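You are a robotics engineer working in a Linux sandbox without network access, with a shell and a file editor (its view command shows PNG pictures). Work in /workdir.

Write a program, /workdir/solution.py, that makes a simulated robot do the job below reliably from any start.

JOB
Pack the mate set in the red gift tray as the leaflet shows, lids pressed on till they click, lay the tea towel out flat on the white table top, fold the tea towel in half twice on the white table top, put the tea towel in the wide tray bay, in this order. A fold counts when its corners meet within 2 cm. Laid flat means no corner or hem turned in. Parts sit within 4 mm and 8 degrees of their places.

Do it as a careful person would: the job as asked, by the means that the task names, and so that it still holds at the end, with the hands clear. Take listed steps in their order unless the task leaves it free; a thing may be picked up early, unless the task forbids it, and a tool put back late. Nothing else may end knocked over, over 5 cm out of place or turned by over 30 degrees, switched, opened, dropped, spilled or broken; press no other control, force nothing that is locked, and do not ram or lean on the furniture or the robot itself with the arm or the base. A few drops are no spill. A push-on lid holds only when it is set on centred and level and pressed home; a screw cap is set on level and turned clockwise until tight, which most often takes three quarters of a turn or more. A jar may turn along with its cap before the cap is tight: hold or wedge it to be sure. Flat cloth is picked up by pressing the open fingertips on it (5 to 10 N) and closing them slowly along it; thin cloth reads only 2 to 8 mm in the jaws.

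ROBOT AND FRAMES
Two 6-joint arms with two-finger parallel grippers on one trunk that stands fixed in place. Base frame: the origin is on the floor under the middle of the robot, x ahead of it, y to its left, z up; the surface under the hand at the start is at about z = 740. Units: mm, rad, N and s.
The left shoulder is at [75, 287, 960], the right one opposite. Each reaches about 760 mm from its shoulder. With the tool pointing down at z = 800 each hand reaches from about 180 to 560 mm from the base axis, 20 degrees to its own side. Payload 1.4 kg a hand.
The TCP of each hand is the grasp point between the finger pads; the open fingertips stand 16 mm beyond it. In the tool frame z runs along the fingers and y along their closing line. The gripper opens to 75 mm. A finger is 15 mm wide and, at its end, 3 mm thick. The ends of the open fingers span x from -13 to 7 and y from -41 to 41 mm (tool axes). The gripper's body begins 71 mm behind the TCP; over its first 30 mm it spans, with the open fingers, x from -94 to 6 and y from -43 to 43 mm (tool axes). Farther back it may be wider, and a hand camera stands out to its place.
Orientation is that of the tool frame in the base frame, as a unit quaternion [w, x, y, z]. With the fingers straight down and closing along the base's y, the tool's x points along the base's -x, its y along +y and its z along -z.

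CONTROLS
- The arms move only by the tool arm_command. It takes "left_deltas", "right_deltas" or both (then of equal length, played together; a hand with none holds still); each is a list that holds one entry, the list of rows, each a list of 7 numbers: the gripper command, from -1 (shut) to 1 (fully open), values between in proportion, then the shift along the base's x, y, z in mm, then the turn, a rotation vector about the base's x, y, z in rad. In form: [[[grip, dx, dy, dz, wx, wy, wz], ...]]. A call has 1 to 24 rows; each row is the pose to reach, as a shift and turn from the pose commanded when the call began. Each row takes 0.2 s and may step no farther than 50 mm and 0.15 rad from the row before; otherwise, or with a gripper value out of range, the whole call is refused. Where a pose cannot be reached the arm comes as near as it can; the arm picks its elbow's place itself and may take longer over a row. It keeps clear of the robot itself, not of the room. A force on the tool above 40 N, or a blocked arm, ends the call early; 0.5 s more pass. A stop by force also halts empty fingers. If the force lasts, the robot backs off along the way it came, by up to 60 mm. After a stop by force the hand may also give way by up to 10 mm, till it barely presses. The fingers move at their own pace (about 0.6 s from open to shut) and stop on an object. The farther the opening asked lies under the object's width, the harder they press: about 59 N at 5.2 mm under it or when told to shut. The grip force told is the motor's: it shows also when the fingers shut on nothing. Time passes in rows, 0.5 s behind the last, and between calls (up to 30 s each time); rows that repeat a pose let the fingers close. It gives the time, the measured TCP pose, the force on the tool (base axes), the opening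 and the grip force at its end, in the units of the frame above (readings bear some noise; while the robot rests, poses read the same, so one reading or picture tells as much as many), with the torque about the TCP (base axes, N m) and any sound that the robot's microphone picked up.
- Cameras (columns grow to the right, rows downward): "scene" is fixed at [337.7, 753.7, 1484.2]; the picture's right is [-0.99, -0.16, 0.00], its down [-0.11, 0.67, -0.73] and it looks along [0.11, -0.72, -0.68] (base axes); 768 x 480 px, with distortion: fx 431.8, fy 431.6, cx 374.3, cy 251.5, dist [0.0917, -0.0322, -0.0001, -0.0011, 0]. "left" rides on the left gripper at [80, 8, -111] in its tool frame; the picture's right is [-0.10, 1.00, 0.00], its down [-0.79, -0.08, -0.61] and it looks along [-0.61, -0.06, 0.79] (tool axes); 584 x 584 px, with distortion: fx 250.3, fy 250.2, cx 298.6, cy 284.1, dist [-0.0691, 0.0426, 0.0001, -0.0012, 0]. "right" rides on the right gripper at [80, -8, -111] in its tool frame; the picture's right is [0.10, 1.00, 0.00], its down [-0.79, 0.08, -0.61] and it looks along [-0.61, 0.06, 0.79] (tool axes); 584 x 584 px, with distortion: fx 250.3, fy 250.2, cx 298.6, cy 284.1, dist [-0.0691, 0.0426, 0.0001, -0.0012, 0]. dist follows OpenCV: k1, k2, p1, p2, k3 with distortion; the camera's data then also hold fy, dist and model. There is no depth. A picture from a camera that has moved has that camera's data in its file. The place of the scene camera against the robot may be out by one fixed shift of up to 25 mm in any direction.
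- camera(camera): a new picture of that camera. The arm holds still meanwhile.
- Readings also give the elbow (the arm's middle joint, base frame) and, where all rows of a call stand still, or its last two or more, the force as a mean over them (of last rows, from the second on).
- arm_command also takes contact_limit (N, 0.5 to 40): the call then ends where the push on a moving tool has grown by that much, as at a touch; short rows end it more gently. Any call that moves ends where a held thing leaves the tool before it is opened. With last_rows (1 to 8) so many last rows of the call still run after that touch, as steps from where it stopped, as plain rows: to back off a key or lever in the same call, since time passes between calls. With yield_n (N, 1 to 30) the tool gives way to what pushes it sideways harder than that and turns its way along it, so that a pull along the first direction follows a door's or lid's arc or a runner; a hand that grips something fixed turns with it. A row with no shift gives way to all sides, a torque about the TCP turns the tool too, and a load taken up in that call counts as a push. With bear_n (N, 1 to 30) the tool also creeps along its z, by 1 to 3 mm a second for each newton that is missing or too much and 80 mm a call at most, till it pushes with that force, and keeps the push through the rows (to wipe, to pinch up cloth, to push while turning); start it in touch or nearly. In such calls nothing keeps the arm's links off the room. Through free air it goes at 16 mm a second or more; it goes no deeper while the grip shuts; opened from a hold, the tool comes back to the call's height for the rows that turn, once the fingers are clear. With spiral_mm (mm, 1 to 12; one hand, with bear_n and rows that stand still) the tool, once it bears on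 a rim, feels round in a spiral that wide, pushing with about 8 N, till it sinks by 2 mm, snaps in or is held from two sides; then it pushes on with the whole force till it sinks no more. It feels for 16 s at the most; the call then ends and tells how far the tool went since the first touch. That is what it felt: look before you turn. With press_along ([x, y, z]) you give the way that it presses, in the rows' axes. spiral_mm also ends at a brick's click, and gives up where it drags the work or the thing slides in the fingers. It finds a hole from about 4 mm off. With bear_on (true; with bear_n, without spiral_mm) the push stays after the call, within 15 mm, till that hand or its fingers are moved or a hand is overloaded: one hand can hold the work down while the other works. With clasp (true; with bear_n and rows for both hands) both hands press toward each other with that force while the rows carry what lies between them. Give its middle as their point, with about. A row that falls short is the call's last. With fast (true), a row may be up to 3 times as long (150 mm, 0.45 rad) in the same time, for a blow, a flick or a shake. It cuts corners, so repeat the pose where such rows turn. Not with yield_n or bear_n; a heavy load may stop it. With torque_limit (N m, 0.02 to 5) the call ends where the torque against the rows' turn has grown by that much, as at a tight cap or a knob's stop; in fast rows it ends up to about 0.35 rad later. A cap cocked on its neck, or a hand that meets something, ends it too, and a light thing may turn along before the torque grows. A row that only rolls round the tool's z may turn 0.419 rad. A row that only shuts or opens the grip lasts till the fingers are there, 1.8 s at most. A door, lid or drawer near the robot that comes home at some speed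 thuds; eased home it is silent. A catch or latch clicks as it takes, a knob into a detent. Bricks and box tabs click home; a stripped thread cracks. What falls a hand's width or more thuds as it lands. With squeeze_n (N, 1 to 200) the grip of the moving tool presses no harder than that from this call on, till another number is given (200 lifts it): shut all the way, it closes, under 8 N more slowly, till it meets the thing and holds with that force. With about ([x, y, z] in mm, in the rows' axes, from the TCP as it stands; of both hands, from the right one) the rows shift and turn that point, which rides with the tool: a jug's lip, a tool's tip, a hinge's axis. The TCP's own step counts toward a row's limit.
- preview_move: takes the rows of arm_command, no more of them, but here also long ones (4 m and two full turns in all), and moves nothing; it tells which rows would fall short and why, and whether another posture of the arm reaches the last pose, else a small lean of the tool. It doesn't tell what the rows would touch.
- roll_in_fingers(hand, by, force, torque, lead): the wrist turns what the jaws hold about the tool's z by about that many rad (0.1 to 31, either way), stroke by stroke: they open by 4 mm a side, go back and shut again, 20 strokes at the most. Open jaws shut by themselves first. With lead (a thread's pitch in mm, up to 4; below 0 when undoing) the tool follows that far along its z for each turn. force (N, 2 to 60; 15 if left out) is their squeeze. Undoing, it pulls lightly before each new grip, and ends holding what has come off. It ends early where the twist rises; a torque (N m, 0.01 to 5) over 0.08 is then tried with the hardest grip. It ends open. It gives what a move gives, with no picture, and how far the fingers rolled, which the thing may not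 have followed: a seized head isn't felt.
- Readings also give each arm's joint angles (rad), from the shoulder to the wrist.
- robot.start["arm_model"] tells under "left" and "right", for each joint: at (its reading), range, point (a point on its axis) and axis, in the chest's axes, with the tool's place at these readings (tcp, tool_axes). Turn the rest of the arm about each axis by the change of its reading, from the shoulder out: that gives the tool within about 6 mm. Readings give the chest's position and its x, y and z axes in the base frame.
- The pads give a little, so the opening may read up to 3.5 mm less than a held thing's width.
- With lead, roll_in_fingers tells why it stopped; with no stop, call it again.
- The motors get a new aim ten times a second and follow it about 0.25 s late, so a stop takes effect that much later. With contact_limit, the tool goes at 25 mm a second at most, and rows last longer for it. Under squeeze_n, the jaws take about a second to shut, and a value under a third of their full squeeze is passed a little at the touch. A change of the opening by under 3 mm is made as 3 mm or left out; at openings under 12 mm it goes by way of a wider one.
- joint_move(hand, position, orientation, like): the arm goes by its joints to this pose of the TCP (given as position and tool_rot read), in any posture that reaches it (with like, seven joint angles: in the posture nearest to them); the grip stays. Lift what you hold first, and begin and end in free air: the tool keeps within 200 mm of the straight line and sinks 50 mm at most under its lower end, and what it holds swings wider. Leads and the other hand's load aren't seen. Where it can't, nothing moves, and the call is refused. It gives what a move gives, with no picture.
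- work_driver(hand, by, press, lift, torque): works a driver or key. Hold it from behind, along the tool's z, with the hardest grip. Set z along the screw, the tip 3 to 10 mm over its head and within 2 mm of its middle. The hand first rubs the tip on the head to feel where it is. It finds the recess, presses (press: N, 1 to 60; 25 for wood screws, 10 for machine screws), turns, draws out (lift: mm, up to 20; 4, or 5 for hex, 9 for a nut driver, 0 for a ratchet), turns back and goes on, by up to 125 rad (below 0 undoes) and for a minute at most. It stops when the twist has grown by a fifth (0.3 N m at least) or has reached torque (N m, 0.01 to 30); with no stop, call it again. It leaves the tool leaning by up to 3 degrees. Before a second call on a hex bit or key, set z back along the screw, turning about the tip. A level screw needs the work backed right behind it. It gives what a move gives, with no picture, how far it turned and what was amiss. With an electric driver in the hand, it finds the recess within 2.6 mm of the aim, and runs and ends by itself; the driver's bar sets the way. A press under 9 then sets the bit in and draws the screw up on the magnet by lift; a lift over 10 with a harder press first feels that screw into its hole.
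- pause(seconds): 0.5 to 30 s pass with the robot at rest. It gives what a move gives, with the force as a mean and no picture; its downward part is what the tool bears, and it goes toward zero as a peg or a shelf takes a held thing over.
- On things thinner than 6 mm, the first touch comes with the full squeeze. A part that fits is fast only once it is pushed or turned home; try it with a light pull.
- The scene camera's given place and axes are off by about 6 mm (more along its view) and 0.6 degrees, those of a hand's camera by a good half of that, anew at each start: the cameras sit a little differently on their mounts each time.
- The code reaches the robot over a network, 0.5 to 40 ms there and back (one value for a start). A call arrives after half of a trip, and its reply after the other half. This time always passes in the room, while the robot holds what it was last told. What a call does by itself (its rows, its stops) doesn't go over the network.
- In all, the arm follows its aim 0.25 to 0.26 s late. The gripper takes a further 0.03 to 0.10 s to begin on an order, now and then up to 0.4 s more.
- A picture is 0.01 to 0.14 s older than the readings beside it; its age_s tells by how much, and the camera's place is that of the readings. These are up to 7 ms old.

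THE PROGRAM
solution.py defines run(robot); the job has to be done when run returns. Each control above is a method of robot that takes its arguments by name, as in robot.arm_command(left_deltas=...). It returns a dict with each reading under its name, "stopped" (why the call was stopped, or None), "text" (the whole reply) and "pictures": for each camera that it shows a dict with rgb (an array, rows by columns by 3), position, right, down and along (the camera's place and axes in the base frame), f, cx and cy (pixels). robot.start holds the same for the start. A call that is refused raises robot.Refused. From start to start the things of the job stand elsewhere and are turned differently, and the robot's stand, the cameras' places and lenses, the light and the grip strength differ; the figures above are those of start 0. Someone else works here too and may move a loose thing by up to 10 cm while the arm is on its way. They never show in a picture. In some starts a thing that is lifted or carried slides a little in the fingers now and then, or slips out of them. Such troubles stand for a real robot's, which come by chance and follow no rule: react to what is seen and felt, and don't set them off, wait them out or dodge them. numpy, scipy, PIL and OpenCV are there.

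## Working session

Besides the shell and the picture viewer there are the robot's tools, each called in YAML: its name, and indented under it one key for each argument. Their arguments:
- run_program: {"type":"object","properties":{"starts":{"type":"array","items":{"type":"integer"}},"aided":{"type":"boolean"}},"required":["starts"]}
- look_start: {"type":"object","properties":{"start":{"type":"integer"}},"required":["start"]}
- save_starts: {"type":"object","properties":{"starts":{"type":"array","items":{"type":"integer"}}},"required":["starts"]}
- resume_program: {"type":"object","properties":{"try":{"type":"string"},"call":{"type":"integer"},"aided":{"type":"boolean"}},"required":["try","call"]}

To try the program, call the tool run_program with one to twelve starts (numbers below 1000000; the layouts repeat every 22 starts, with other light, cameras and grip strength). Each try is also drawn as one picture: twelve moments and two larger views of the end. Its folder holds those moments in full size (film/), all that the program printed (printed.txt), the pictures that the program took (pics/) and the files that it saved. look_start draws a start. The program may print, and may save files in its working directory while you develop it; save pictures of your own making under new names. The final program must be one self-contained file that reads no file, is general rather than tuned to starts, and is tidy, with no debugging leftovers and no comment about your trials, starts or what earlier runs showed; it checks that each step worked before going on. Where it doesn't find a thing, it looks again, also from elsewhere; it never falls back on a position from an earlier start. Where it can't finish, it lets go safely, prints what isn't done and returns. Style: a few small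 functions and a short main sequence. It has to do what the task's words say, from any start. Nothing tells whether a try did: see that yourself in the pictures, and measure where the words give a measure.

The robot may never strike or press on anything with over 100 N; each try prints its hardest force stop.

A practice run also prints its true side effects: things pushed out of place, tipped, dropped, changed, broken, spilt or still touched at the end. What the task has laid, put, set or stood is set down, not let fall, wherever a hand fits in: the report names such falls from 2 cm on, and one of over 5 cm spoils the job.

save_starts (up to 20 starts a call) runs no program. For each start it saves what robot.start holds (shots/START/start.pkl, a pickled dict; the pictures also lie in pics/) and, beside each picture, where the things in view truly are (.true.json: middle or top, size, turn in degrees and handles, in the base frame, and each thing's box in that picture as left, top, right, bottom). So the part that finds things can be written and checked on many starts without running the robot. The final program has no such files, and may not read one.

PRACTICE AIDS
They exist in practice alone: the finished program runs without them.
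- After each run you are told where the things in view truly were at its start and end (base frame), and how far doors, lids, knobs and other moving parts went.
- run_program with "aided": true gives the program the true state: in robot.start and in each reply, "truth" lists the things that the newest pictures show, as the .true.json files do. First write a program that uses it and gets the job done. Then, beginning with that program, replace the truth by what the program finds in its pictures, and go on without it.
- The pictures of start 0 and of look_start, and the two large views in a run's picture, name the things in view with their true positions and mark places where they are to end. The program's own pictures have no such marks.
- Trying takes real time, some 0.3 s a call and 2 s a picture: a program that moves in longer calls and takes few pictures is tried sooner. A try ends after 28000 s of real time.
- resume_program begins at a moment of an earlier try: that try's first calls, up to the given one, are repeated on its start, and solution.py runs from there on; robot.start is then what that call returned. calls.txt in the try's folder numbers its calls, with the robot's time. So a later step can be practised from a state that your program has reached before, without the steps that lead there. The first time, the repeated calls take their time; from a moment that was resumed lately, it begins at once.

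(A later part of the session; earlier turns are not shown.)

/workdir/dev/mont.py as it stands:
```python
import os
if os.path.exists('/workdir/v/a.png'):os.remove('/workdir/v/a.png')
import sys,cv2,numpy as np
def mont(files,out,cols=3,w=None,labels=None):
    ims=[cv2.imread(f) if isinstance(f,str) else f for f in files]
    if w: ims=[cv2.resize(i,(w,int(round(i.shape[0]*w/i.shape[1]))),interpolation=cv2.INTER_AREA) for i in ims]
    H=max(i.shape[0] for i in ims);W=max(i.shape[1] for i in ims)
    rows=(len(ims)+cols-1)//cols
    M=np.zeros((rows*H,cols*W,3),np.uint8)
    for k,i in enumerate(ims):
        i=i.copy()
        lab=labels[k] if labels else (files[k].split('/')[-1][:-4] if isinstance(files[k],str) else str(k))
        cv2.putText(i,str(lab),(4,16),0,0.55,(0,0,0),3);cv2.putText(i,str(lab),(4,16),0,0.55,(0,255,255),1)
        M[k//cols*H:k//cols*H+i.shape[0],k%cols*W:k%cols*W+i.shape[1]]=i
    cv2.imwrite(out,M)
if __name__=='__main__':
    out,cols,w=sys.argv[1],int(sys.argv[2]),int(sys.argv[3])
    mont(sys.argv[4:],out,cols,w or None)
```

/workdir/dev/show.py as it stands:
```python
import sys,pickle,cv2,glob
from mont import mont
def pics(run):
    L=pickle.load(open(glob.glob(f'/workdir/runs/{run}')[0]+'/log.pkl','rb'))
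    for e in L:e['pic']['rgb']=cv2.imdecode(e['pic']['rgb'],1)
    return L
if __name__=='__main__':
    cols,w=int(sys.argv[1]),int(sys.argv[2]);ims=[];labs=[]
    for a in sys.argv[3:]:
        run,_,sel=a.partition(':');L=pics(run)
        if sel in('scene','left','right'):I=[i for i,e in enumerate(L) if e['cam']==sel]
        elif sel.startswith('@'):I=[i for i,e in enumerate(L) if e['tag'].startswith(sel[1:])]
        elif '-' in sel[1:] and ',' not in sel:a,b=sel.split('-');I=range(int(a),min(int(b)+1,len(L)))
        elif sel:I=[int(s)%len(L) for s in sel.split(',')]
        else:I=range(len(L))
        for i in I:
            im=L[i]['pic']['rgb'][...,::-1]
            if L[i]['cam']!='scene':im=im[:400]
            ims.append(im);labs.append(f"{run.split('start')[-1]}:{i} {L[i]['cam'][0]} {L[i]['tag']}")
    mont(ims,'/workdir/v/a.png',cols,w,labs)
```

```bash
cd /workdir/runs; for s in 73 1 3 8 ; do echo "== $s"; awk '/^  t[0-9]/{t=$1} /^(STATE|FLAT|RESULT)/{print t,$0}' 053_start$s/log.txt | sed 's/np.float64//g; s/RESULT //' | grep -v ' end \[' | sed "s/\['near.*//" | cut -c1-150; done
```

```text
== 73
t42.0 STATE 0 ([-308, -492, -198, -239, -276, -232], [0, 0, 8, 1], 0.19, 820.0) []
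t42.0 plan near -8.0 False
t138.4 lay near 398
t157.4 STATE 1 ([5, 7, -9, -1, -4, 5], [0, 2, 0, 1], 0.98, 751.0) 
t161.4 uncurl 0 [176.8 445.6] O 1.23 ([5, 7, -9, -1, -4, 5], [0, 2, 0, 1], 0.98, 751.0)
t161.4 FLAT 1 ([5, 7, -9, -1, -4, 5], [0, 2, 0, 1], 0.98, 751.0)
t217.9 hems 464 428 [[409, 452], [403, 73], [463, 38], [448, 504]]
t245.2 fold1 [[5.0], [2.0]] 03:[-2,-1,3] 12:[-5,-2,5] 32:[-21,476,0] max 478
t246.5 edge 702.8 way 114 03:[-2,-1,3] 12:[-5,-2,5] 32:[-21,476,0] max 478
t258.5 edge 702.8 way 1 03:[-2,2,3] 12:[-5,-2,5] 32:[-49,465,-18] max 472
t271.5 held 2.6 35 25 depth 17 yaw 6
t281.1 laid2 03:[2,-6,-2] 12:[-5,-2,5] 32:[-4,-6,11] max 15
t288.0 fold2 [(4.0), (9.0), (12.0)] 03:[1,-6,-3] 12:[-4,-3,1] 32:[-2,-7,5] max 13 761.0
t290.2 tray again [ 2.6  0.1 -1.7] -0.5
t307.1 turned way 27 swing -4 x 352 03:[6,-1,-3] 12:[2,-2,1] 32:[6,-1,5] max 12
t318.4 turned way 7 swing 1 x 350 03:[5,-2,-1] 12:[1,3,6] 32:[5,6,9] max 13
t328.4 turned way 9 swing 1 x 349 03:[6,-2,-1] 12:[1,7,7] 32:[5,10,9] max 16
t339.5 turned way 6 swing 0 x 350 03:[6,-3,-1] 12:[0,7,3] 32:[5,11,5] max 14
t350.7 turned way 3 swing 0 x 350 03:[6,-3,-1] 12:[0,8,3] 32:[5,12,5] max 15
t358.5 held 4.1 35 37 depth 23 yaw 0
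t370.6 carried 03:[5,6,-10] 12:[1,-2,-1] 32:[1,-5,5] max 13
t376.1 on rim 03:[-3,-1,-11] 12:[11,-1,6] 32:[25,4,17] max 30
t385.9 bay [-18.8 144.3] 39 [100.] 03:[-3,-2,-10] 12:[9,4,4] 32:[25,5,14] max 29 809.0
t399.6 bay [ -1.6 -26.9] 1 [9.] 03:[1,-1,-1] 12:[4,7,1] 32:[13,16,3] max 21 787.0
t409.9 bay [-3.6 -6.3] 2 [18.] 03:[1,-1,-2] 12:[4,7,1] 32:[14,16,4] max 22 789.0
t409.9 place [[120, 69, 3], [109, 61, 2], [105, 54, 1], [119, 70, 5]]
t409.9 PACKED
t419.0 STATE 0 ([-451, -560, -348, -341, -568, -444], [7, 6, 5, 9], 0.18, 789.0) []
t419.0 plan near -8.0 False
t501.4 lay near 468
t522.2 STATE 1 ([-73, -187, -294, -201, -189, -50], [30, 0, 0, 19], 0.36, 771.0) 
t522.2 plan far 0.0 False
t584.4 lay far 386
t603.6 STATE 2 ([-5, -144, -321, -246, -96, 0], [5, 4, 0, 0], 0.54, 766.0) 
t603.6 plan near 1.5 False
t648.7 lay near 363
t667.6 STATE 3 ([-14, -132, -324, 4, -119, 9], [4, 0, 0, 0], 0.62, 772.0) 
t667.6 plan far 0.5 False
t782.0 lay near 544
t823.1 lay near 395
t841.6 STATE 4 ([-21, -65, -55, -96, -408, -219], [13, 1, 10, 2], 0.38, 770.0) 
t841.6 plan far 1.0 False
t909.2 lay far 463
t924.6 STATE 5 ([-87, -120, -71, -5, -416, -13], [12, 1, 3, 12], 0.53, 784.0) 
t924.6 plan far -0.7 False
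t981.5 lay far 485
t1001.6 STATE 6 ([-60, -64, -63, -7, -411, -6], [37, 1, 0, 15], 0.52, 778.0) 
t1001.6 plan far -1.2 False
t1072.3 lay far 472
== 1
t41.8 STATE 0 ([-318, -494, -235, -246, -321, -274], [0, 0, 18, 0], 0.16, 825.0) []
t41.8 plan near -8.0 False
t138.8 lay near 390
t157.8 STATE 1 ([3, 9, -20, 1, -16, 4], [0, 0, 0, 0], 0.97, 756.0) 
t157.8 FLAT 1 ([3, 9, -20, 1, -16, 4], [0, 0, 0, 0], 0.97, 756.0)
t225.3 hems 453 419 [[403, 410], [402, 22], [460, -7], [430, 459]]
t253.0 fold1 [[9.0], [7.0]] 03:[6,-9,0] 12:[-13,-9,2] 32:[-36,475,1] max 485
t254.2 edge 701.2 way 128 03:[6,-9,0] 12:[-13,-9,2] 32:[-36,475,1] max 485
t266.2 edge 701.2 way 4 03:[7,-10,2] 12:[-12,-10,2] 32:[-49,470,-9] max 482
t278.1 held 2.4 35 10 depth 14 yaw 2
t287.6 laid2 03:[5,6,-2] 12:[-13,-9,1] 32:[-12,-6,5] max 16
t293.7 fold2 [(9.0), (4.0), (9.0)] 03:[4,5,-3] 12:[-12,-10,2] 32:[-10,-6,6] max 16 770.0
t295.6 tray again [ 2.  -0.8 -1.3] -0.2
t313.5 turned way 28 swing -4 x 348 03:[-5,4,-3] 12:[7,-13,2] 32:[4,-9,6] max 15
t325.8 turned way 6 swing -1 x 351 03:[-5,4,-5] 12:[8,-7,14] 32:[4,-3,18] max 19
t336.9 turned way 6 swing 0 x 346 03:[-5,2,-9] 12:[9,-6,14] 32:[5,-1,19] max 20
t347.9 turned way 3 swing 0 x 351 03:[-5,-2,-11] 12:[9,-7,13] 32:[5,2,21] max 22
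t355.4 held 0.0 35 19 depth 23 yaw 0
t364.6 held 0.0 35 19 depth 19 yaw 0
t373.2 held 0.0 35 19 depth 15 yaw 0
t375.4 trouble the towel's overhanging edge could not be gripped
t387.1 STATE 0 ([-453, -577, -343, -334, -575, -456], [3, 2, 0, 6], 0.26, 769.0) []
t387.1 plan far -7.0 False
t514.9 lay near 459
t560.6 lay near 417
t578.9 STATE 1 ([-32, -41, -73, -79, -75, -5], [2, 20, 3, 22], 0.83, 775.0) 
t578.9 plan far 1.0 False
t624.4 lay far 397
t643.5 STATE 2 ([-3, 10, 1, -3, -8, 7], [13, 14, 0, 7], 0.99, 760.0) 
t650.0 uncurl 0 [194.3 -48. ] E -0.31 ([-3, 10, 1, -3, -8, 7], [13, 14, 0, 7], 0.99, 760.0)
t664.6 uncurl 1 [194.3 -48. ] T -0.04 ([4, 7, 4, 3, 4, 5], [12, 10, 0, 7], 1.0, 757.0)
t687.9 uncurl 2 [194.3 -48. ] T -0.04 ([3, 6, 4, 2, 3, 4], [11, 10, 0, 7], 1.0, 758.0)
t687.9 plan far 0.30000000000000004 True
t724.5 STATE 3 ([0, -4, 4, -1, -6, -15], [12, 9, 0, 7], 0.98, 757.0) 
t724.5 plan far 0.5 False
t855.2 lay near 507
t896.5 lay near 337
t915.7 STATE 4 ([-95, -68, -105, -28, -150, -71], [45, 0, 6, 1], 0.76, 786.0) 
t915.7 plan far 0.0 False
t962.8 lay far 392
t981.4 STATE 5 ([-62, -15, -33, -33, -101, -30], [17, 0, 0, 43], 0.91, 784.0) 
t981.4 plan near 0.5 False
t1037.9 lay near 376
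t1056.3 STATE 6 ([-98, -41, -14, -30, -78, -15], [0, 1, 0, 34], 0.93, 775.0) 
t1056.3 plan far 0.5 False
== 3
t41.9 STATE 0 ([-303, -491, -233, -245, -304, -273], [0, 0, 41, 0], 0.17, 825.0) []
t41.9 plan near -8.0 False
t127.1 lay near 358
t146.0 STATE 1 ([6, -37, -27, -3, -25, -59], [0, 2, 0, 0], 0.92, 766.0) 
t152.2 uncurl 0 [193.9 -69.1] E -0.55 ([6, -37, -27, -3, -25, -59], [0, 2, 0, 0], 0.92, 766.0)
t167.1 uncurl 1 [193.9 -69.1] T -0.55 ([5, -15, -7, 4, -28, -54], [0, 2, 0, 0], 0.95, 757.0)
t190.4 uncurl 2 [193.9 -69.1] T -0.55 ([2, 1, -7, 5, -29, -35], [0, 2, 0, 0], 0.96, 757.0)
t196.1 uncurl 0 [178.4 397.9] T -0.55 ([2, 1, -7, 5, -29, -35], [0, 2, 0, 0], 0.96, 757.0)
t219.3 uncurl 1 [178.4 397.9] T 0.33 ([8, 3, -8, 4, -26, -33], [0, 2, 0, -15], 0.97, 757.0)
t242.8 uncurl 2 [178.4 397.9] T 0.33 ([5, -3, -114, -8, -95, -26], [-4, 2, -22, -104], 0.82, 757.0)
t246.2 uncurl 0 [533.4 411.5] T 0.33 ([5, -3, -114, -8, -95, -26], [-4, 2, -22, -104], 0.82, 757.0)
t267.7 uncurl 1 [533.4 411.5] T 0.33 ([5, -3, -114, -8, -95, -26], [-4, 2, -22, -104], 0.82, 757.0)
t289.1 uncurl 2 [533.4 411.5] T 0.33 ([5, -3, -114, -8, -95, -26], [-4, 2, -22, -104], 0.82, 757.0)
t289.1 plan far 0.0 True
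t308.3 STATE 2 ([5, -3, -114, -8, -95, -26], [-4, 2, -22, -104], 0.82, 757.0) 
t308.3 plan near 0.5 False
t361.6 lay near 357
t379.9 STATE 3 ([-24, -76, -256, -187, -232, -50], [0, 2, 7, 14], 0.47, 766.0) 
t379.9 plan far -0.5 False
t432.1 lay far 381
t450.9 STATE 4 ([7, 5, -3, 0, 0, 2], [0, 5, 0, 0], 0.99, 750.0) 
t450.9 FLAT 4 ([7, 5, -3, 0, 0, 2], [0, 5, 0, 0], 0.99, 750.0)
t497.2 hems 439 423 [[401, 349], [406, -26], [444, -74], [421, 393]]
t523.6 fold1 [[1.0], [2.0]] 03:[3,-3,7] 12:[-2,-4,3] 32:[-18,475,0] max 479
t524.9 edge 703.2 way 119 03:[3,-3,7] 12:[-2,-4,3] 32:[-18,475,0] max 479
t535.6 edge 703.2 way 7 03:[3,-1,6] 12:[-2,-4,3] 32:[-41,471,-4] max 477
t545.0 edge 703.2 way -1 03:[3,1,8] 12:[-2,-4,3] 32:[-40,467,-16] max 473
t557.8 held 2.6 35 4 depth 19 yaw 3
t567.3 laid2 03:[4,-5,-2] 12:[-2,-4,3] 32:[-6,-10,21] max 24
t573.1 fold2 [(1.0), (5.0), (13.0)] 03:[1,0,-5] 12:[-2,-3,1] 32:[0,-13,5] max 14 758.0
t574.9 tray again [ 0.8 -0.6 -0.6] 0.3
t591.1 turned way 26 swing -4 x 357 03:[1,1,-4] 12:[3,-1,1] 32:[12,0,5] max 13
t601.2 turned way 8 swing 0 x 353 03:[2,-2,-6] 12:[3,2,5] 32:[11,6,10] max 16
t611.0 turned way 8 swing 0 x 353 03:[2,-2,-5] 12:[3,2,5] 32:[11,7,9] max 16
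t620.9 turned way 7 swing 0 x 353 03:[2,-5,-5] 12:[2,5,2] 32:[11,12,6] max 17
t630.8 turned way 4 swing 2 x 348 03:[2,-5,-4] 12:[2,5,1] 32:[10,11,3] max 15
t638.1 held 4.1 35 7 depth 23 yaw 2
t649.8 carried 03:[-8,7,-15] 12:[-7,-10,-9] 32:[7,-10,5] max 20
t655.2 on rim 03:[-2,-2,-10] 12:[10,2,7] 32:[35,-1,23] max 42
t664.7 bay [-17.4 109.5] 13 [100.] 03:[-1,-1,-7] 12:[15,6,11] 32:[42,1,26] max 49 801.0
t677.1 bay [-11.2  -0.6] -3 [20.] 03:[1,1,-3] 12:[30,3,0] 32:[44,1,3] max 45 776.0
t677.1 place [[102, 84, 1], [87, 85, 1], [57, 82, 1], [101, 83, 4]]
t677.1 PACKED
t685.7 STATE 0 ([-450, -536, -348, -319, -567, -421], [5, 5, 5, 8], 0.2, 776.0) []
t685.7 plan near -8.0 False
t751.4 lay near 403
t769.8 STATE 1 ([-27, -225, -338, -19, -150, -106], [30, 0, 0, 29], 0.54, 779.0) 
t769.8 plan far 1.0 False
t830.6 lay far 414
t849.5 STATE 2 ([-2, -8, -214, -5, -245, -17], [0, 0, 0, 0], 0.7, 761.0) 
t856.0 uncurl 0 [706.  -18.2] T -0.12 ([-2, -8, -214, -5, -245, -17], [0, 0, 0, 0], 0.7, 761.0)
t881.3 uncurl 1 [706.  -18.2] T -0.12 ([-2, -8, -214, -5, -245, -17], [0, 0, 0, 0], 0.7, 761.0)
t904.7 uncurl 2 [706.  -18.2] T -0.12 ([-2, -8, -214, -5, -245, -17], [0, 0, 0, 0], 0.7, 761.0)
t910.0 uncurl 0 [564.8 419.4] O 0.57 ([-2, -8, -214, -5, -245, -17], [0, 0, 0, 0], 0.7, 761.0)
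t910.0 plan near 1.5 True
t952.8 lay far 391
t971.9 STATE 3 ([-13, -29, -77, -101, -74, 8], [4, 1, 0, 3], 0.85, 759.0) 
t971.9 plan near 2.0 False
t1022.7 lay near 376
t1041.6 STATE 4 ([-1, 14, 3, 1, -6, 8], [0, 15, 0, 2], 0.98, 756.0) 
t1045.6 uncurl 0 [555.5 398.3] O 0.44 ([-1, 14, 3, 1, -6, 8], [0, 15, 0, 2], 0.98, 756.0)
t1045.6 FLAT 4 ([-1, 14, 3, 1, -6, 8], [0, 15, 0, 2], 0.98, 756.0)
t1089.7 hems 454 441 [[407, -36], [389, 345], [445, 395], [458, -72]]
== 8
t272.7 STATE 0 ([-316, -502, -218, -241, -302, -268], [0, 0, 21, 0], 0.17, 824.0) []
t272.7 plan near -8.0 False
t366.3 lay near 379
t385.1 STATE 1 ([5, 9, -22, 1, -29, -13], [0, 0, 0, 0], 0.98, 755.0) 
t388.9 uncurl 0 [191.5 402.7] E -0.04 ([5, 9, -22, 1, -29, -13], [0, 0, 0, 0], 0.98, 755.0)
t403.0 uncurl 1 [191.5 402.7] T -0.1 ([8, 8, -19, 5, -22, -15], [0, 0, 0, 0], 0.99, 752.0)
t425.8 uncurl 2 [191.5 402.7] T -0.1 ([7, 4, -30, 4, -24, -11], [0, 0, 0, -19], 0.98, 748.0)
t425.8 plan far 2.0 True
t445.8 STATE 2 ([7, 4, -30, 4, -24, -11], [0, 0, 0, -19], 0.98, 748.0) 
t445.8 plan far 2.0 False
t490.9 lay far 403
t509.9 STATE 3 ([10, 4, -12, 3, 5, 9], [3, 1, 0, 0], 0.99, 756.0) 
t509.9 FLAT 3 ([10, 4, -12, 3, 5, 9], [3, 1, 0, 0], 0.99, 756.0)
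t562.2 hems 441 431 [[404, 369], [411, -28], [445, -75], [440, 390]]
t589.5 fold1 [[5.0], [11.0]] 03:[5,-9,-4] 12:[6,6,3] 32:[0,468,9] max 468
t590.7 edge 707.7 way 152 03:[5,-9,-4] 12:[6,6,3] 32:[0,468,9] max 468
t601.7 edge 707.7 way 5 03:[4,-7,0] 12:[6,6,3] 32:[-26,476,2] max 477
t611.1 edge 707.7 way 3 03:[4,-7,1] 12:[5,6,3] 32:[-27,476,-1] max 477
t623.7 held 2.6 35 4 depth 15 yaw 1
t633.2 laid2 03:[4,-4,-3] 12:[5,6,3] 32:[-3,1,15] max 15
t639.3 fold2 [(4.0), (7.0), (5.0)] 03:[2,-3,-2] 12:[5,6,0] 32:[0,1,3] max 9 757.0
t641.1 tray again [ 3.3  1.8 -1.4] -0.5
t657.6 turned way 28 swing -4 x 349 03:[3,1,-2] 12:[-5,7,0] 32:[-2,2,3] max 9
t668.7 turned way 6 swing -1 x 348 03:[4,0,-3] 12:[-5,8,0] 32:[-3,8,7] max 11
t678.6 turned way 6 swing -1 x 347 03:[4,0,-2] 12:[-5,7,-1] 32:[-3,9,5] max 11
t688.4 turned way 7 swing 1 x 344 03:[4,0,-2] 12:[-5,5,-2] 32:[-4,9,4] max 11
t699.3 turned way 7 swing 1 x 343 03:[4,0,-3] 12:[-6,4,-1] 32:[-4,9,5] max 11
t706.6 held 3.8 35 7 depth 22 yaw 1
t718.4 carried 03:[5,6,-10] 12:[-22,-11,-3] 32:[-13,-16,12] max 25
t723.9 on rim 03:[7,-2,-2] 12:[-4,1,5] 32:[-5,8,9] max 13
t733.5 bay [-15.1 107.3] 12 [100.] 03:[5,-1,0] 12:[-4,2,2] 32:[-3,8,1] max 9 792.0
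t747.0 bay [-5.9  0.1] -7 [18.] 03:[5,-1,-2] 12:[-3,-1,2] 32:[0,0,5] max 8 778.0
t747.0 place [[105, 89, 4], [97, 89, 3], [100, 90, 1], [100, 90, 6]]
t747.0 PACKED
t755.5 STATE 0 ([-457, -576, -344, -346, -578, -465], [8, 7, 5, 10], 0.2, 778.0) []
t755.5 plan near -8.0 False
t827.3 lay near 539
t864.1 lay near 375
t882.2 STATE 1 ([-230, -425, -96, -73, -152, -70], [3, 0, 0, 37], 0.42, 778.0) 
t882.2 plan near -0.7 False
t943.9 lay near 373
t963.0 STATE 2 ([-174, -331, -183, -62, -159, -54], [0, 0, 1, 8], 0.51, 786.0) 
t963.0 plan near -1.2 False
t1028.1 lay near 342
t1046.5 STATE 3 ([-182, -286, -222, -59, -185, -53], [0, 0, 0, 39], 0.5, 783.0) 
t1046.5 plan near -1.2 False
```

```bash
cd /workdir/runs; for s in 16 50 66 76 ; do echo "== $s"; awk '/^  t[0-9]/{t=$1} /^(STATE|FLAT|RESULT)/{print t,$0}' 053_start$s/log.txt | sed 's/np.float64//g; s/RESULT //' | grep -v ' end \[' | sed "s/\['near.*//" | cut -c1-150; done
```

```text
== 16
t217.1 no click ('lid', 'orange')
t305.3 NOT DONE the orange lid is not packed
t314.9 STATE 0 ([-298, -488, -227, -231, -292, -266], [0, 0, 0, 0], 0.18, 815.0) []
t314.9 plan near -8.0 False
t407.7 lay near 378
t426.3 STATE 1 ([-7, 1, 0, -18, -16, 1], [0, 13, 0, 0], 0.95, 755.0) 
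t426.3 plan far 2.0 False
t492.3 lay far 371
t511.4 STATE 2 ([8, 9, 4, 1, 5, 5], [0, 9, 0, 0], 1.0, 750.0) 
t511.4 FLAT 2 ([8, 9, 4, 1, 5, 5], [0, 9, 0, 0], 1.0, 750.0)
t588.1 hems 445 414 [[403, 358], [411, -32], [451, -52], [420, 413]]
t617.0 fold1 [[0.0], [17.0]] 03:[18,-14,0] 12:[-4,-10,11] 32:[-46,474,0] max 486
t672.1 hems 441 420 [[416, 356], [409, -33], [448, -56], [425, 412]]
t700.5 fold1 [[4.0], [12.0]] 03:[6,-12,2] 12:[-6,-7,10] 32:[-29,477,0] max 485
t701.8 edge 701.9 way 120 03:[6,-12,2] 12:[-6,-7,10] 32:[-29,477,0] max 485
t712.5 edge 701.9 way 6 03:[6,-10,8] 12:[-6,-7,10] 32:[-48,472,-12] max 481
t721.9 edge 701.9 way 4 03:[6,-8,10] 12:[-6,-6,10] 32:[-49,470,-18] max 479
t735.5 held 2.6 35 4 depth 14 yaw 2
t745.0 laid2 03:[20,12,-9] 12:[-7,-6,11] 32:[-14,-24,26] max 38
t751.0 fold2 [(0.0), (13.0), (15.0)] 03:[17,12,3] 12:[-4,-9,2] 32:[-10,-26,2] max 28 764.0
t752.9 tray again [16.8  7.1 -0.6] 0.9
t770.5 turned way 30 swing -2 x 345 03:[-10,17,2] 12:[8,-5,1] 32:[24,-10,2] max 26
t781.6 turned way 7 swing -1 x 346 03:[-11,17,0] 12:[8,-4,4] 32:[24,-8,7] max 26
t791.5 turned way 5 swing -1 x 346 03:[-11,17,-2] 12:[8,0,12] 32:[24,-4,16] max 29
t801.3 turned way 5 swing -1 x 346 03:[-11,17,-2] 12:[8,-1,12] 32:[24,-5,16] max 29
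t809.5 held 3.8 35 10 depth 23 yaw -1
t821.0 carried 03:[-15,17,7] 12:[-17,-10,-18] 32:[19,-15,-4] max 39
t826.4 on rim 03:[-7,11,6] 12:[9,2,3] 32:[24,3,3] max 24
t836.1 bay [-18.2  98.9] 10 [14.] 03:[-9,12,0] 12:[9,1,3] 32:[25,2,5] max 26 799.0
t848.2 bay [-6.3 -5.2] -4 [4.] 03:[-11,11,3] 12:[8,2,1] 32:[25,4,0] max 25 785.0
t848.2 place [[93, 82, 4], [87, 69, 2], [79, 67, 1], [104, 71, 1]]
t848.2 PACKED
t856.9 STATE 0 ([-451, -561, -333, -341, -564, -440], [8, 6, 5, 5], 0.19, 785.0) []
t856.9 plan near -8.0 False
t926.1 lay near 529
t964.2 lay near 380
t982.4 STATE 1 ([6, -64, -152, -102, -85, -22], [6, 0, 2, 27], 0.71, 770.0) 
t982.4 plan far 2.0 False
t1026.5 lay far 392
t1045.5 STATE 2 ([-7, 11, -14, -14, -29, 6], [0, 0, 0, 20], 0.98, 761.0) 
t1049.6 uncurl 0 [559.8 398.7] E 0.15 ([-7, 11, -14, -14, -29, 6], [0, 0, 0, 20], 0.98, 761.0)
t1063.9 uncurl 1 [559.8 398.7] T 0.13 ([-8, 10, -8, -11, -23, 7], [0, 0, 0, 20], 0.99, 761.0)
t1086.2 uncurl 2 [559.8 398.7] T 0.13 ([-42, -8, -27, -16, -50, 3], [0, 0, -2, 20], 0.89, 762.0)
t1086.2 plan near 1.5 True
== 50
t273.1 STATE 0 ([-309, -492, -226, -238, -302, -269], [0, 0, 15, 0], 0.18, 819.0) []
t273.1 plan near -8.0 False
t367.1 lay near 393
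t386.0 STATE 1 ([6, 0, 1, -3, 8, 6], [0, 0, 5, 1], 0.97, 749.0) 
t386.0 FLAT 1 ([6, 0, 1, -3, 8, 6], [0, 0, 5, 1], 0.97, 749.0)
t454.2 hems 343 399 [[428, 423], [406, 20], [456, 9], [421, 469]]
t479.8 end None
t481.1 end None
t481.1 trouble the folded towel is not where it should be
t489.6 STATE 0 ([-19, -201, -267, -229, -58, -3], [6, 2, 0, 0], 0.43, 766.0) []
t489.6 plan near 1.0 False
t555.2 lay near 429
t573.8 STATE 1 ([-62, -262, -207, -101, -50, -4], [12, 0, 0, 0], 0.64, 766.0) 
t573.8 plan far 2.0 False
t646.6 lay far 380
t666.0 STATE 2 ([5, 8, 1, 8, 10, 11], [0, 0, 0, 0], 0.99, 747.0) 
t666.0 FLAT 2 ([5, 8, 1, 8, 10, 11], [0, 0, 0, 0], 0.99, 747.0)
t720.6 hems 439 394 [[393, 446], [441, -16], [409, 18], [395, 411]]
t748.0 fold1 [[4.0], [0.0]] 03:[-3,12,-6] 12:[-7,2,-1] 32:[-43,455,5] max 469
t749.3 edge 710.3 way 116 03:[-3,12,-6] 12:[-7,2,-1] 32:[-43,455,5] max 469
t761.3 edge 710.3 way 10 03:[-9,11,-6] 12:[-7,2,-1] 32:[-37,455,4] max 468
t770.9 edge 710.3 way 3 03:[-10,11,-9] 12:[-8,3,-1] 32:[-35,454,2] max 467
t783.0 held 2.3 35 16 depth 15 yaw -3
t792.6 laid2 03:[1,-10,21] 12:[-7,2,-1] 32:[-16,28,12] max 40
t799.1 end None
t800.5 fold2 [(0.0), (100.0), (43.0)] 03:[-3,-8,22] 12:[-7,2,-1] 32:[-17,26,14] max 45 778.0
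t823.0 end None
t824.2 end None
t824.2 trouble the folded towel is not where it should be
t832.0 STATE 0 ([-459, -568, -343, -342, -575, -456], [19, 0, 1, 16], 0.26, 771.0) []
t832.0 plan near -8.0 False
t988.8 lay near 443
t1013.6 STATE 1 ([-20, -139, -293, -329, -124, -12], [0, 2, 1, 0], 0.34, 780.0) 
t1013.6 plan far 1.0 False
t1069.8 lay far 441
t1084.9 STATE 2 ([-10, -257, -20, -214, -22, -25], [10, 1, 0, 0], 0.66, 765.0) 
t1084.9 plan near 1.5 False
== 66
t281.9 STATE 0 ([-298, -485, -233, -240, -299, -270], [0, 0, 8, 0], 0.17, 822.0) []
t281.9 plan near -8.0 False
t369.8 lay near 393
t388.5 STATE 1 ([4, 6, -22, 1, -10, 6], [0, 6, 0, 0], 0.97, 757.0) 
t392.3 uncurl 0 [173.5 399.2] T 0.7 ([4, 6, -22, 1, -10, 6], [0, 6, 0, 0], 0.97, 757.0)
t417.8 uncurl 1 [173.5 399.2] T -0.3 ([4, 2, -86, 0, -54, -1], [0, 6, -13, -70], 0.89, 747.0)
t442.8 uncurl 2 [173.5 399.2] T 1.16 ([-4, -51, -168, -105, -101, -6], [-22, 6, -107, -162], 0.65, 747.0)
t442.8 plan far 2.0 True
t462.9 STATE 2 ([-4, -51, -168, -105, -101, -6], [-22, 6, -107, -162], 0.65, 747.0) 
t462.9 plan far 1.0 False
t509.3 lay far 375
t528.5 STATE 3 ([8, 12, 1, 6, 7, 10], [0, 7, 0, 0], 1.0, 748.0) 
t532.3 uncurl 0 [199.2 415. ] O 0.72 ([8, 12, 1, 6, 7, 10], [0, 7, 0, 0], 1.0, 748.0)
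t532.3 FLAT 3 ([8, 12, 1, 6, 7, 10], [0, 7, 0, 0], 1.0, 748.0)
t586.5 hems 450 416 [[414, 366], [402, -34], [453, -64], [429, 405]]
t614.0 fold1 [[5.0], [1.0]] 03:[11,-8,3] 12:[-7,-5,8] 32:[-28,476,0] max 482
t615.4 edge 706.5 way 114 03:[11,-8,3] 12:[-7,-5,8] 32:[-28,476,0] max 482
t626.2 edge 706.5 way 10 03:[12,-7,4] 12:[-6,-6,8] 32:[-55,472,-4] max 481
t635.8 edge 706.5 way 1 03:[11,-5,8] 12:[-6,-6,8] 32:[-56,469,-15] max 478
t647.7 held 2.6 35 4 depth 17 yaw 4
t658.5 laid2 03:[12,6,-5] 12:[-6,-6,8] 32:[-14,-21,31] max 40
t664.6 fold2 [(5.0), (8.0), (17.0)] 03:[13,10,-1] 12:[-4,-7,2] 32:[-12,-27,2] max 30 765.0
t666.3 tray again [ 3.3  4.4 -0.8] 0.3
t682.8 turned way 20 swing -1 x 351 03:[-8,13,-2] 12:[7,-4,2] 32:[25,-13,2] max 28
t694.0 turned way 4 swing 0 x 349 03:[-8,13,-3] 12:[6,-2,12] 32:[24,-10,13] max 29
t701.4 held 1.9 35 4 depth 23 yaw 0
t713.1 carried 03:[-4,11,14] 12:[4,-3,-9] 32:[19,-9,-10] max 23
t718.5 on rim 03:[-36,0,11] 12:[13,-21,-2] 32:[38,-19,-6] max 43
t728.3 bay [-23.4  78.9] 10 [100.] 03:[-35,5,12] 12:[12,-20,-10] 32:[36,-21,-15] max 44 799.0
t742.4 bay [-6.5 -6.8] -6 [100.] 03:[-10,17,0] 12:[30,-14,4] 32:[50,-24,-3] max 56 782.0
t742.4 place [[89, 70, 1], [79, 63, 8], [49, 77, 4], [99, 53, 1]]
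t742.4 PACKED
t751.2 STATE 0 ([-453, -541, -329, -316, -559, -410], [5, 12, 8, 5], 0.15, 782.0) []
t751.2 plan near -8.0 False
t832.8 lay near 543
t852.4 trouble the towel is not to be seen
t860.6 trouble the towel is not to be seen
t868.8 trouble the towel is not to be seen
t876.9 trouble the towel is not to be seen
t885.1 trouble the towel is not to be seen
t893.2 trouble the towel is not to be seen
t901.4 trouble the towel is not to be seen
t909.5 trouble the towel is not to be seen
t917.8 trouble the towel is not to be seen
t926.1 trouble the towel is not to be seen
t934.3 trouble the towel is not to be seen
t942.5 trouble the towel is not to be seen
t950.7 trouble the towel is not to be seen
t958.8 trouble the towel is not to be seen
t967.0 trouble the towel is not to be seen
t975.2 trouble the towel is not to be seen
t983.4 trouble the towel is not to be seen
t991.5 trouble the towel is not to be seen
t999.7 trouble the towel is not to be seen
t1007.9 trouble the towel is not to be seen
t1007.9 NOT DONE the towel is not packed
== 76
t275.7 STATE 0 ([-311, -484, -226, -237, -304, -258], [0, 0, 0, 0], 0.18, 818.0) []
t275.7 plan near -8.0 False
t379.4 lay near 385
t398.1 STATE 1 ([10, 1, -41, 1, -17, -1], [0, 1, 0, 20], 0.97, 761.0) 
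t401.9 uncurl 0 [188.6 400.4] T 0.86 ([10, 1, -41, 1, -17, -1], [0, 1, 0, 20], 0.97, 761.0)
t425.1 uncurl 1 [188.6 400.4] T 0.86 ([6, -2, -9, 4, 9, 6], [0, 1, 0, 3], 0.99, 756.0)
t448.6 uncurl 2 [188.6 400.4] T 0.86 ([7, -2, -62, 3, -31, -1], [-5, 1, 0, -53], 0.94, 748.0)
t448.6 plan far 2.0 True
t468.3 STATE 2 ([7, -2, -62, 3, -31, -1], [-5, 1, 0, -53], 0.94, 748.0) 
t468.3 plan far 2.0 False
t551.0 lay far 379
t570.0 STATE 3 ([8, 6, 5, 5, 12, 6], [1, 2, 0, 2], 0.99, 748.0) 
t570.0 FLAT 3 ([8, 6, 5, 5, 12, 6], [1, 2, 0, 2], 0.99, 748.0)
t621.0 hems 442 419 [[412, 345], [407, -25], [447, -71], [432, 399]]
t646.5 fold1 [[4.0], [6.0]] 03:[2,-9,5] 12:[-5,-8,3] 32:[-13,477,0] max 485
t647.9 edge 708.3 way 113 03:[2,-9,5] 12:[-5,-8,3] 32:[-13,477,0] max 485
t658.5 edge 708.3 way 12 03:[4,-6,11] 12:[-4,-8,3] 32:[-34,472,-9] max 481
t668.0 edge 708.3 way 5 03:[4,-4,13] 12:[-5,-8,3] 32:[-33,469,-13] max 478
t677.5 edge 708.3 way 1 03:[3,-3,13] 12:[-4,-8,3] 32:[-32,467,-17] max 476
t690.3 held 2.3 35 4 depth 17 yaw 0
t699.8 laid2 03:[2,-2,-6] 12:[-4,-8,3] 32:[-5,-18,24] max 30
t705.6 fold2 [(0.0), (1.0), (10.0)] 03:[2,1,-7] 12:[-4,-8,1] 32:[-3,-20,7] max 21 759.0
t707.4 tray again [ 4.   3.  -1.3] -0.4
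t723.9 turned way 26 swing -5 x 345 03:[0,2,-6] 12:[6,-4,1] 32:[17,-3,7] max 19
t735.1 turned way 6 swing -2 x 342 03:[1,0,-6] 12:[7,0,10] 32:[17,4,16] max 24
t745.0 turned way 5 swing -1 x 341 03:[1,-1,-7] 12:[7,1,10] 32:[17,5,16] max 24
t754.8 turned way 5 swing -1 x 340 03:[0,0,-7] 12:[6,1,9] 32:[17,5,16] max 24
t764.7 turned way 4 swing 0 x 339 03:[0,-3,-8] 12:[7,2,7] 32:[17,8,14] max 23
t772.0 held 0.0 35 4 depth 23 yaw 0
t780.9 held 0.0 35 4 depth 19 yaw 0
t789.9 held 0.0 35 4 depth 15 yaw 0
t792.5 trouble the towel's overhanging edge could not be gripped
t804.1 STATE 0 ([-454, -568, -348, -345, -570, -452], [0, 1, 0, 6], 0.26, 760.0) []
t804.1 plan near -8.0 False
t931.8 lay near 553
t972.4 lay near 395
t991.0 STATE 1 ([-42, -136, -98, -220, -96, -29], [1, 31, 12, 0], 0.7, 787.0) 
t991.0 plan far 1.0 False
t1043.9 lay far 382
t1063.0 STATE 2 ([-22, -51, 9, -134, -50, -3], [0, 33, 32, 0], 0.89, 774.0) 
t1063.0 plan near -0.5 False
```

```bash
cd /workdir/dev; cat m4.py; python3 m4.py 6 300 053_3,053_73,053_8,053_66 "held,carried/l,carried/s,on rim,bay look" 2>&1 | tail
```

```text
"""m4.py cols width run,run,.. tag,tag,.."""
import sys
from show import *
cols,w=int(sys.argv[1]),int(sys.argv[2]);ims=[];labs=[]
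for run in sys.argv[3].split(','):
    L=pics(run.replace('_','_start'))
    for tag in sys.argv[4].split(','):
        cam=None
        if '/' in tag:tag,cam=tag.split('/')
        I=[i for i,e in enumerate(L) if e['tag'].replace('T ','').startswith(tag) and (e['cam']!='scene')!=(cam=='s') and (cam in(None,'s') or e['cam'][0]==cam)]
        if not I:ims.append(ims[-1]*0 if ims else __import__('numpy').zeros((400,584,3),'uint8'));labs.append('');continue
        e=L[I[-1]];im=e['pic']['rgb'][...,::-1]
        ims.append(im[:400] if e['cam']!='scene' else im);labs.append(f"{run.split('_')[-1]}:{I[-1]} {e['cam'][0]} {e['tag']}")
mont(ims,'/workdir/v/a.png',cols,w,labs)
```

View /workdir/v/a.png

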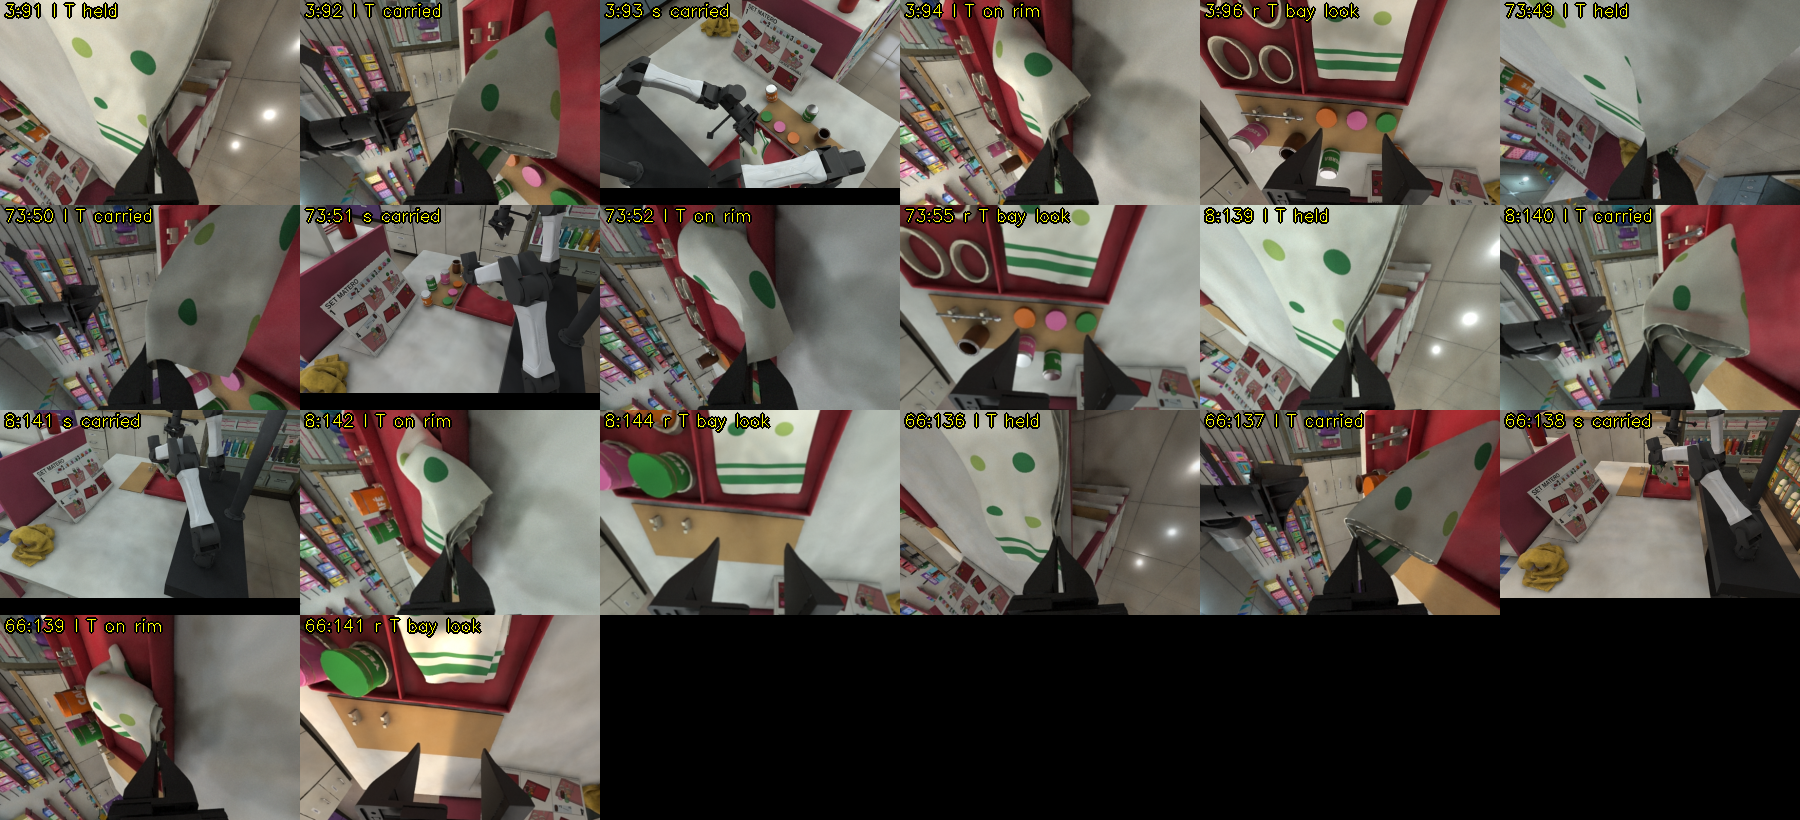

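```bash
cd /workdir/dev; python3 show.py 3 584 053_start3:92,94,95 053_start8:140,142,143 053_start73:50,52,53; for s in 3 8 73; do grep -a '^PIC' ../runs/053_start$s/log.txt | grep -E 'held|carried|on rim|bay look' | cut -c1-160|tail -7; done
```

```text
PIC 80 left T held [[401, 543, 772], [435, 76, 744], [437, 80, 741], [397, 548, 767]] 0.5 778.0
PIC 91 left T held [[448, 556, 750], [440, 552, 752], [437, 552, 751], [445, 553, 755]] 0.25 785.0
PIC 92 left T carried [[391, -257, 917], [385, -264, 918], [393, -255, 927], [399, -264, 932]] 0.11 973.0
PIC 93 scene carried [[391, -257, 917], [385, -264, 918], [392, -254, 927], [399, -264, 932]] 0.11 973.0
PIC 94 left T on rim [[416, -154, 772], [393, -149, 766], [383, -151, 759], [418, -152, 782]] 0.19 820.0
PIC 95 right T bay look [[419, -156, 772], [393, -150, 764], [378, -156, 753], [420, -155, 779]] 0.19 801.0
PIC 96 right T bay look [[413, -217, 746], [398, -216, 746], [368, -219, 746], [412, -218, 749]] 0.2 776.0
PIC 128 left T held [[413, 542, 759], [440, 77, 744], [435, 71, 741], [410, 544, 760]] 0.51 771.0
PIC 139 left T held [[462, 551, 755], [457, 549, 754], [461, 547, 749], [456, 550, 758]] 0.25 781.0
PIC 140 left T carried [[402, -263, 915], [388, -264, 910], [410, -251, 914], [397, -269, 925]] 0.11 971.0
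PIC 141 scene carried [[402, -263, 915], [388, -264, 910], [410, -253, 913], [397, -269, 925]] 0.11 971.0
PIC 142 left T on rim [[434, -156, 785], [428, -161, 783], [432, -162, 778], [427, -154, 787]] 0.18 819.0
PIC 143 right T bay look [[434, -158, 765], [428, -163, 766], [432, -165, 764], [429, -157, 765]] 0.19 792.0
PIC 144 right T bay look [[419, -213, 749], [411, -213, 748], [414, -212, 746], [414, -212, 751]] 0.2 778.0
PIC 49 left T held [[461, 652, 749], [452, 649, 748], [450, 649, 743], [453, 654, 754]] 0.24 790.0
PIC 50 left T carried [[396, -189, 877], [390, -191, 881], [389, -189, 882], [390, -195, 887]] 0.11 972.0
PIC 51 scene carried [[395, -189, 877], [390, -192, 881], [389, -190, 882], [390, -195, 887]] 0.11 972.0
PIC 52 left T on rim [[417, -91, 754], [406, -95, 754], [395, -94, 748], [420, -90, 765]] 0.16 829.0
PIC 53 right T bay look [[418, -93, 751], [405, -92, 751], [396, -96, 747], [421, -91, 761]] 0.17 809.0
PIC 54 right T bay look [[432, -154, 748], [422, -162, 747], [418, -169, 746], [431, -153, 749]] 0.18 787.0
PIC 55 right T bay look [[432, -131, 748], [421, -139, 747], [417, -146, 746], [431, -130, 750]] 0.18 789.0
```

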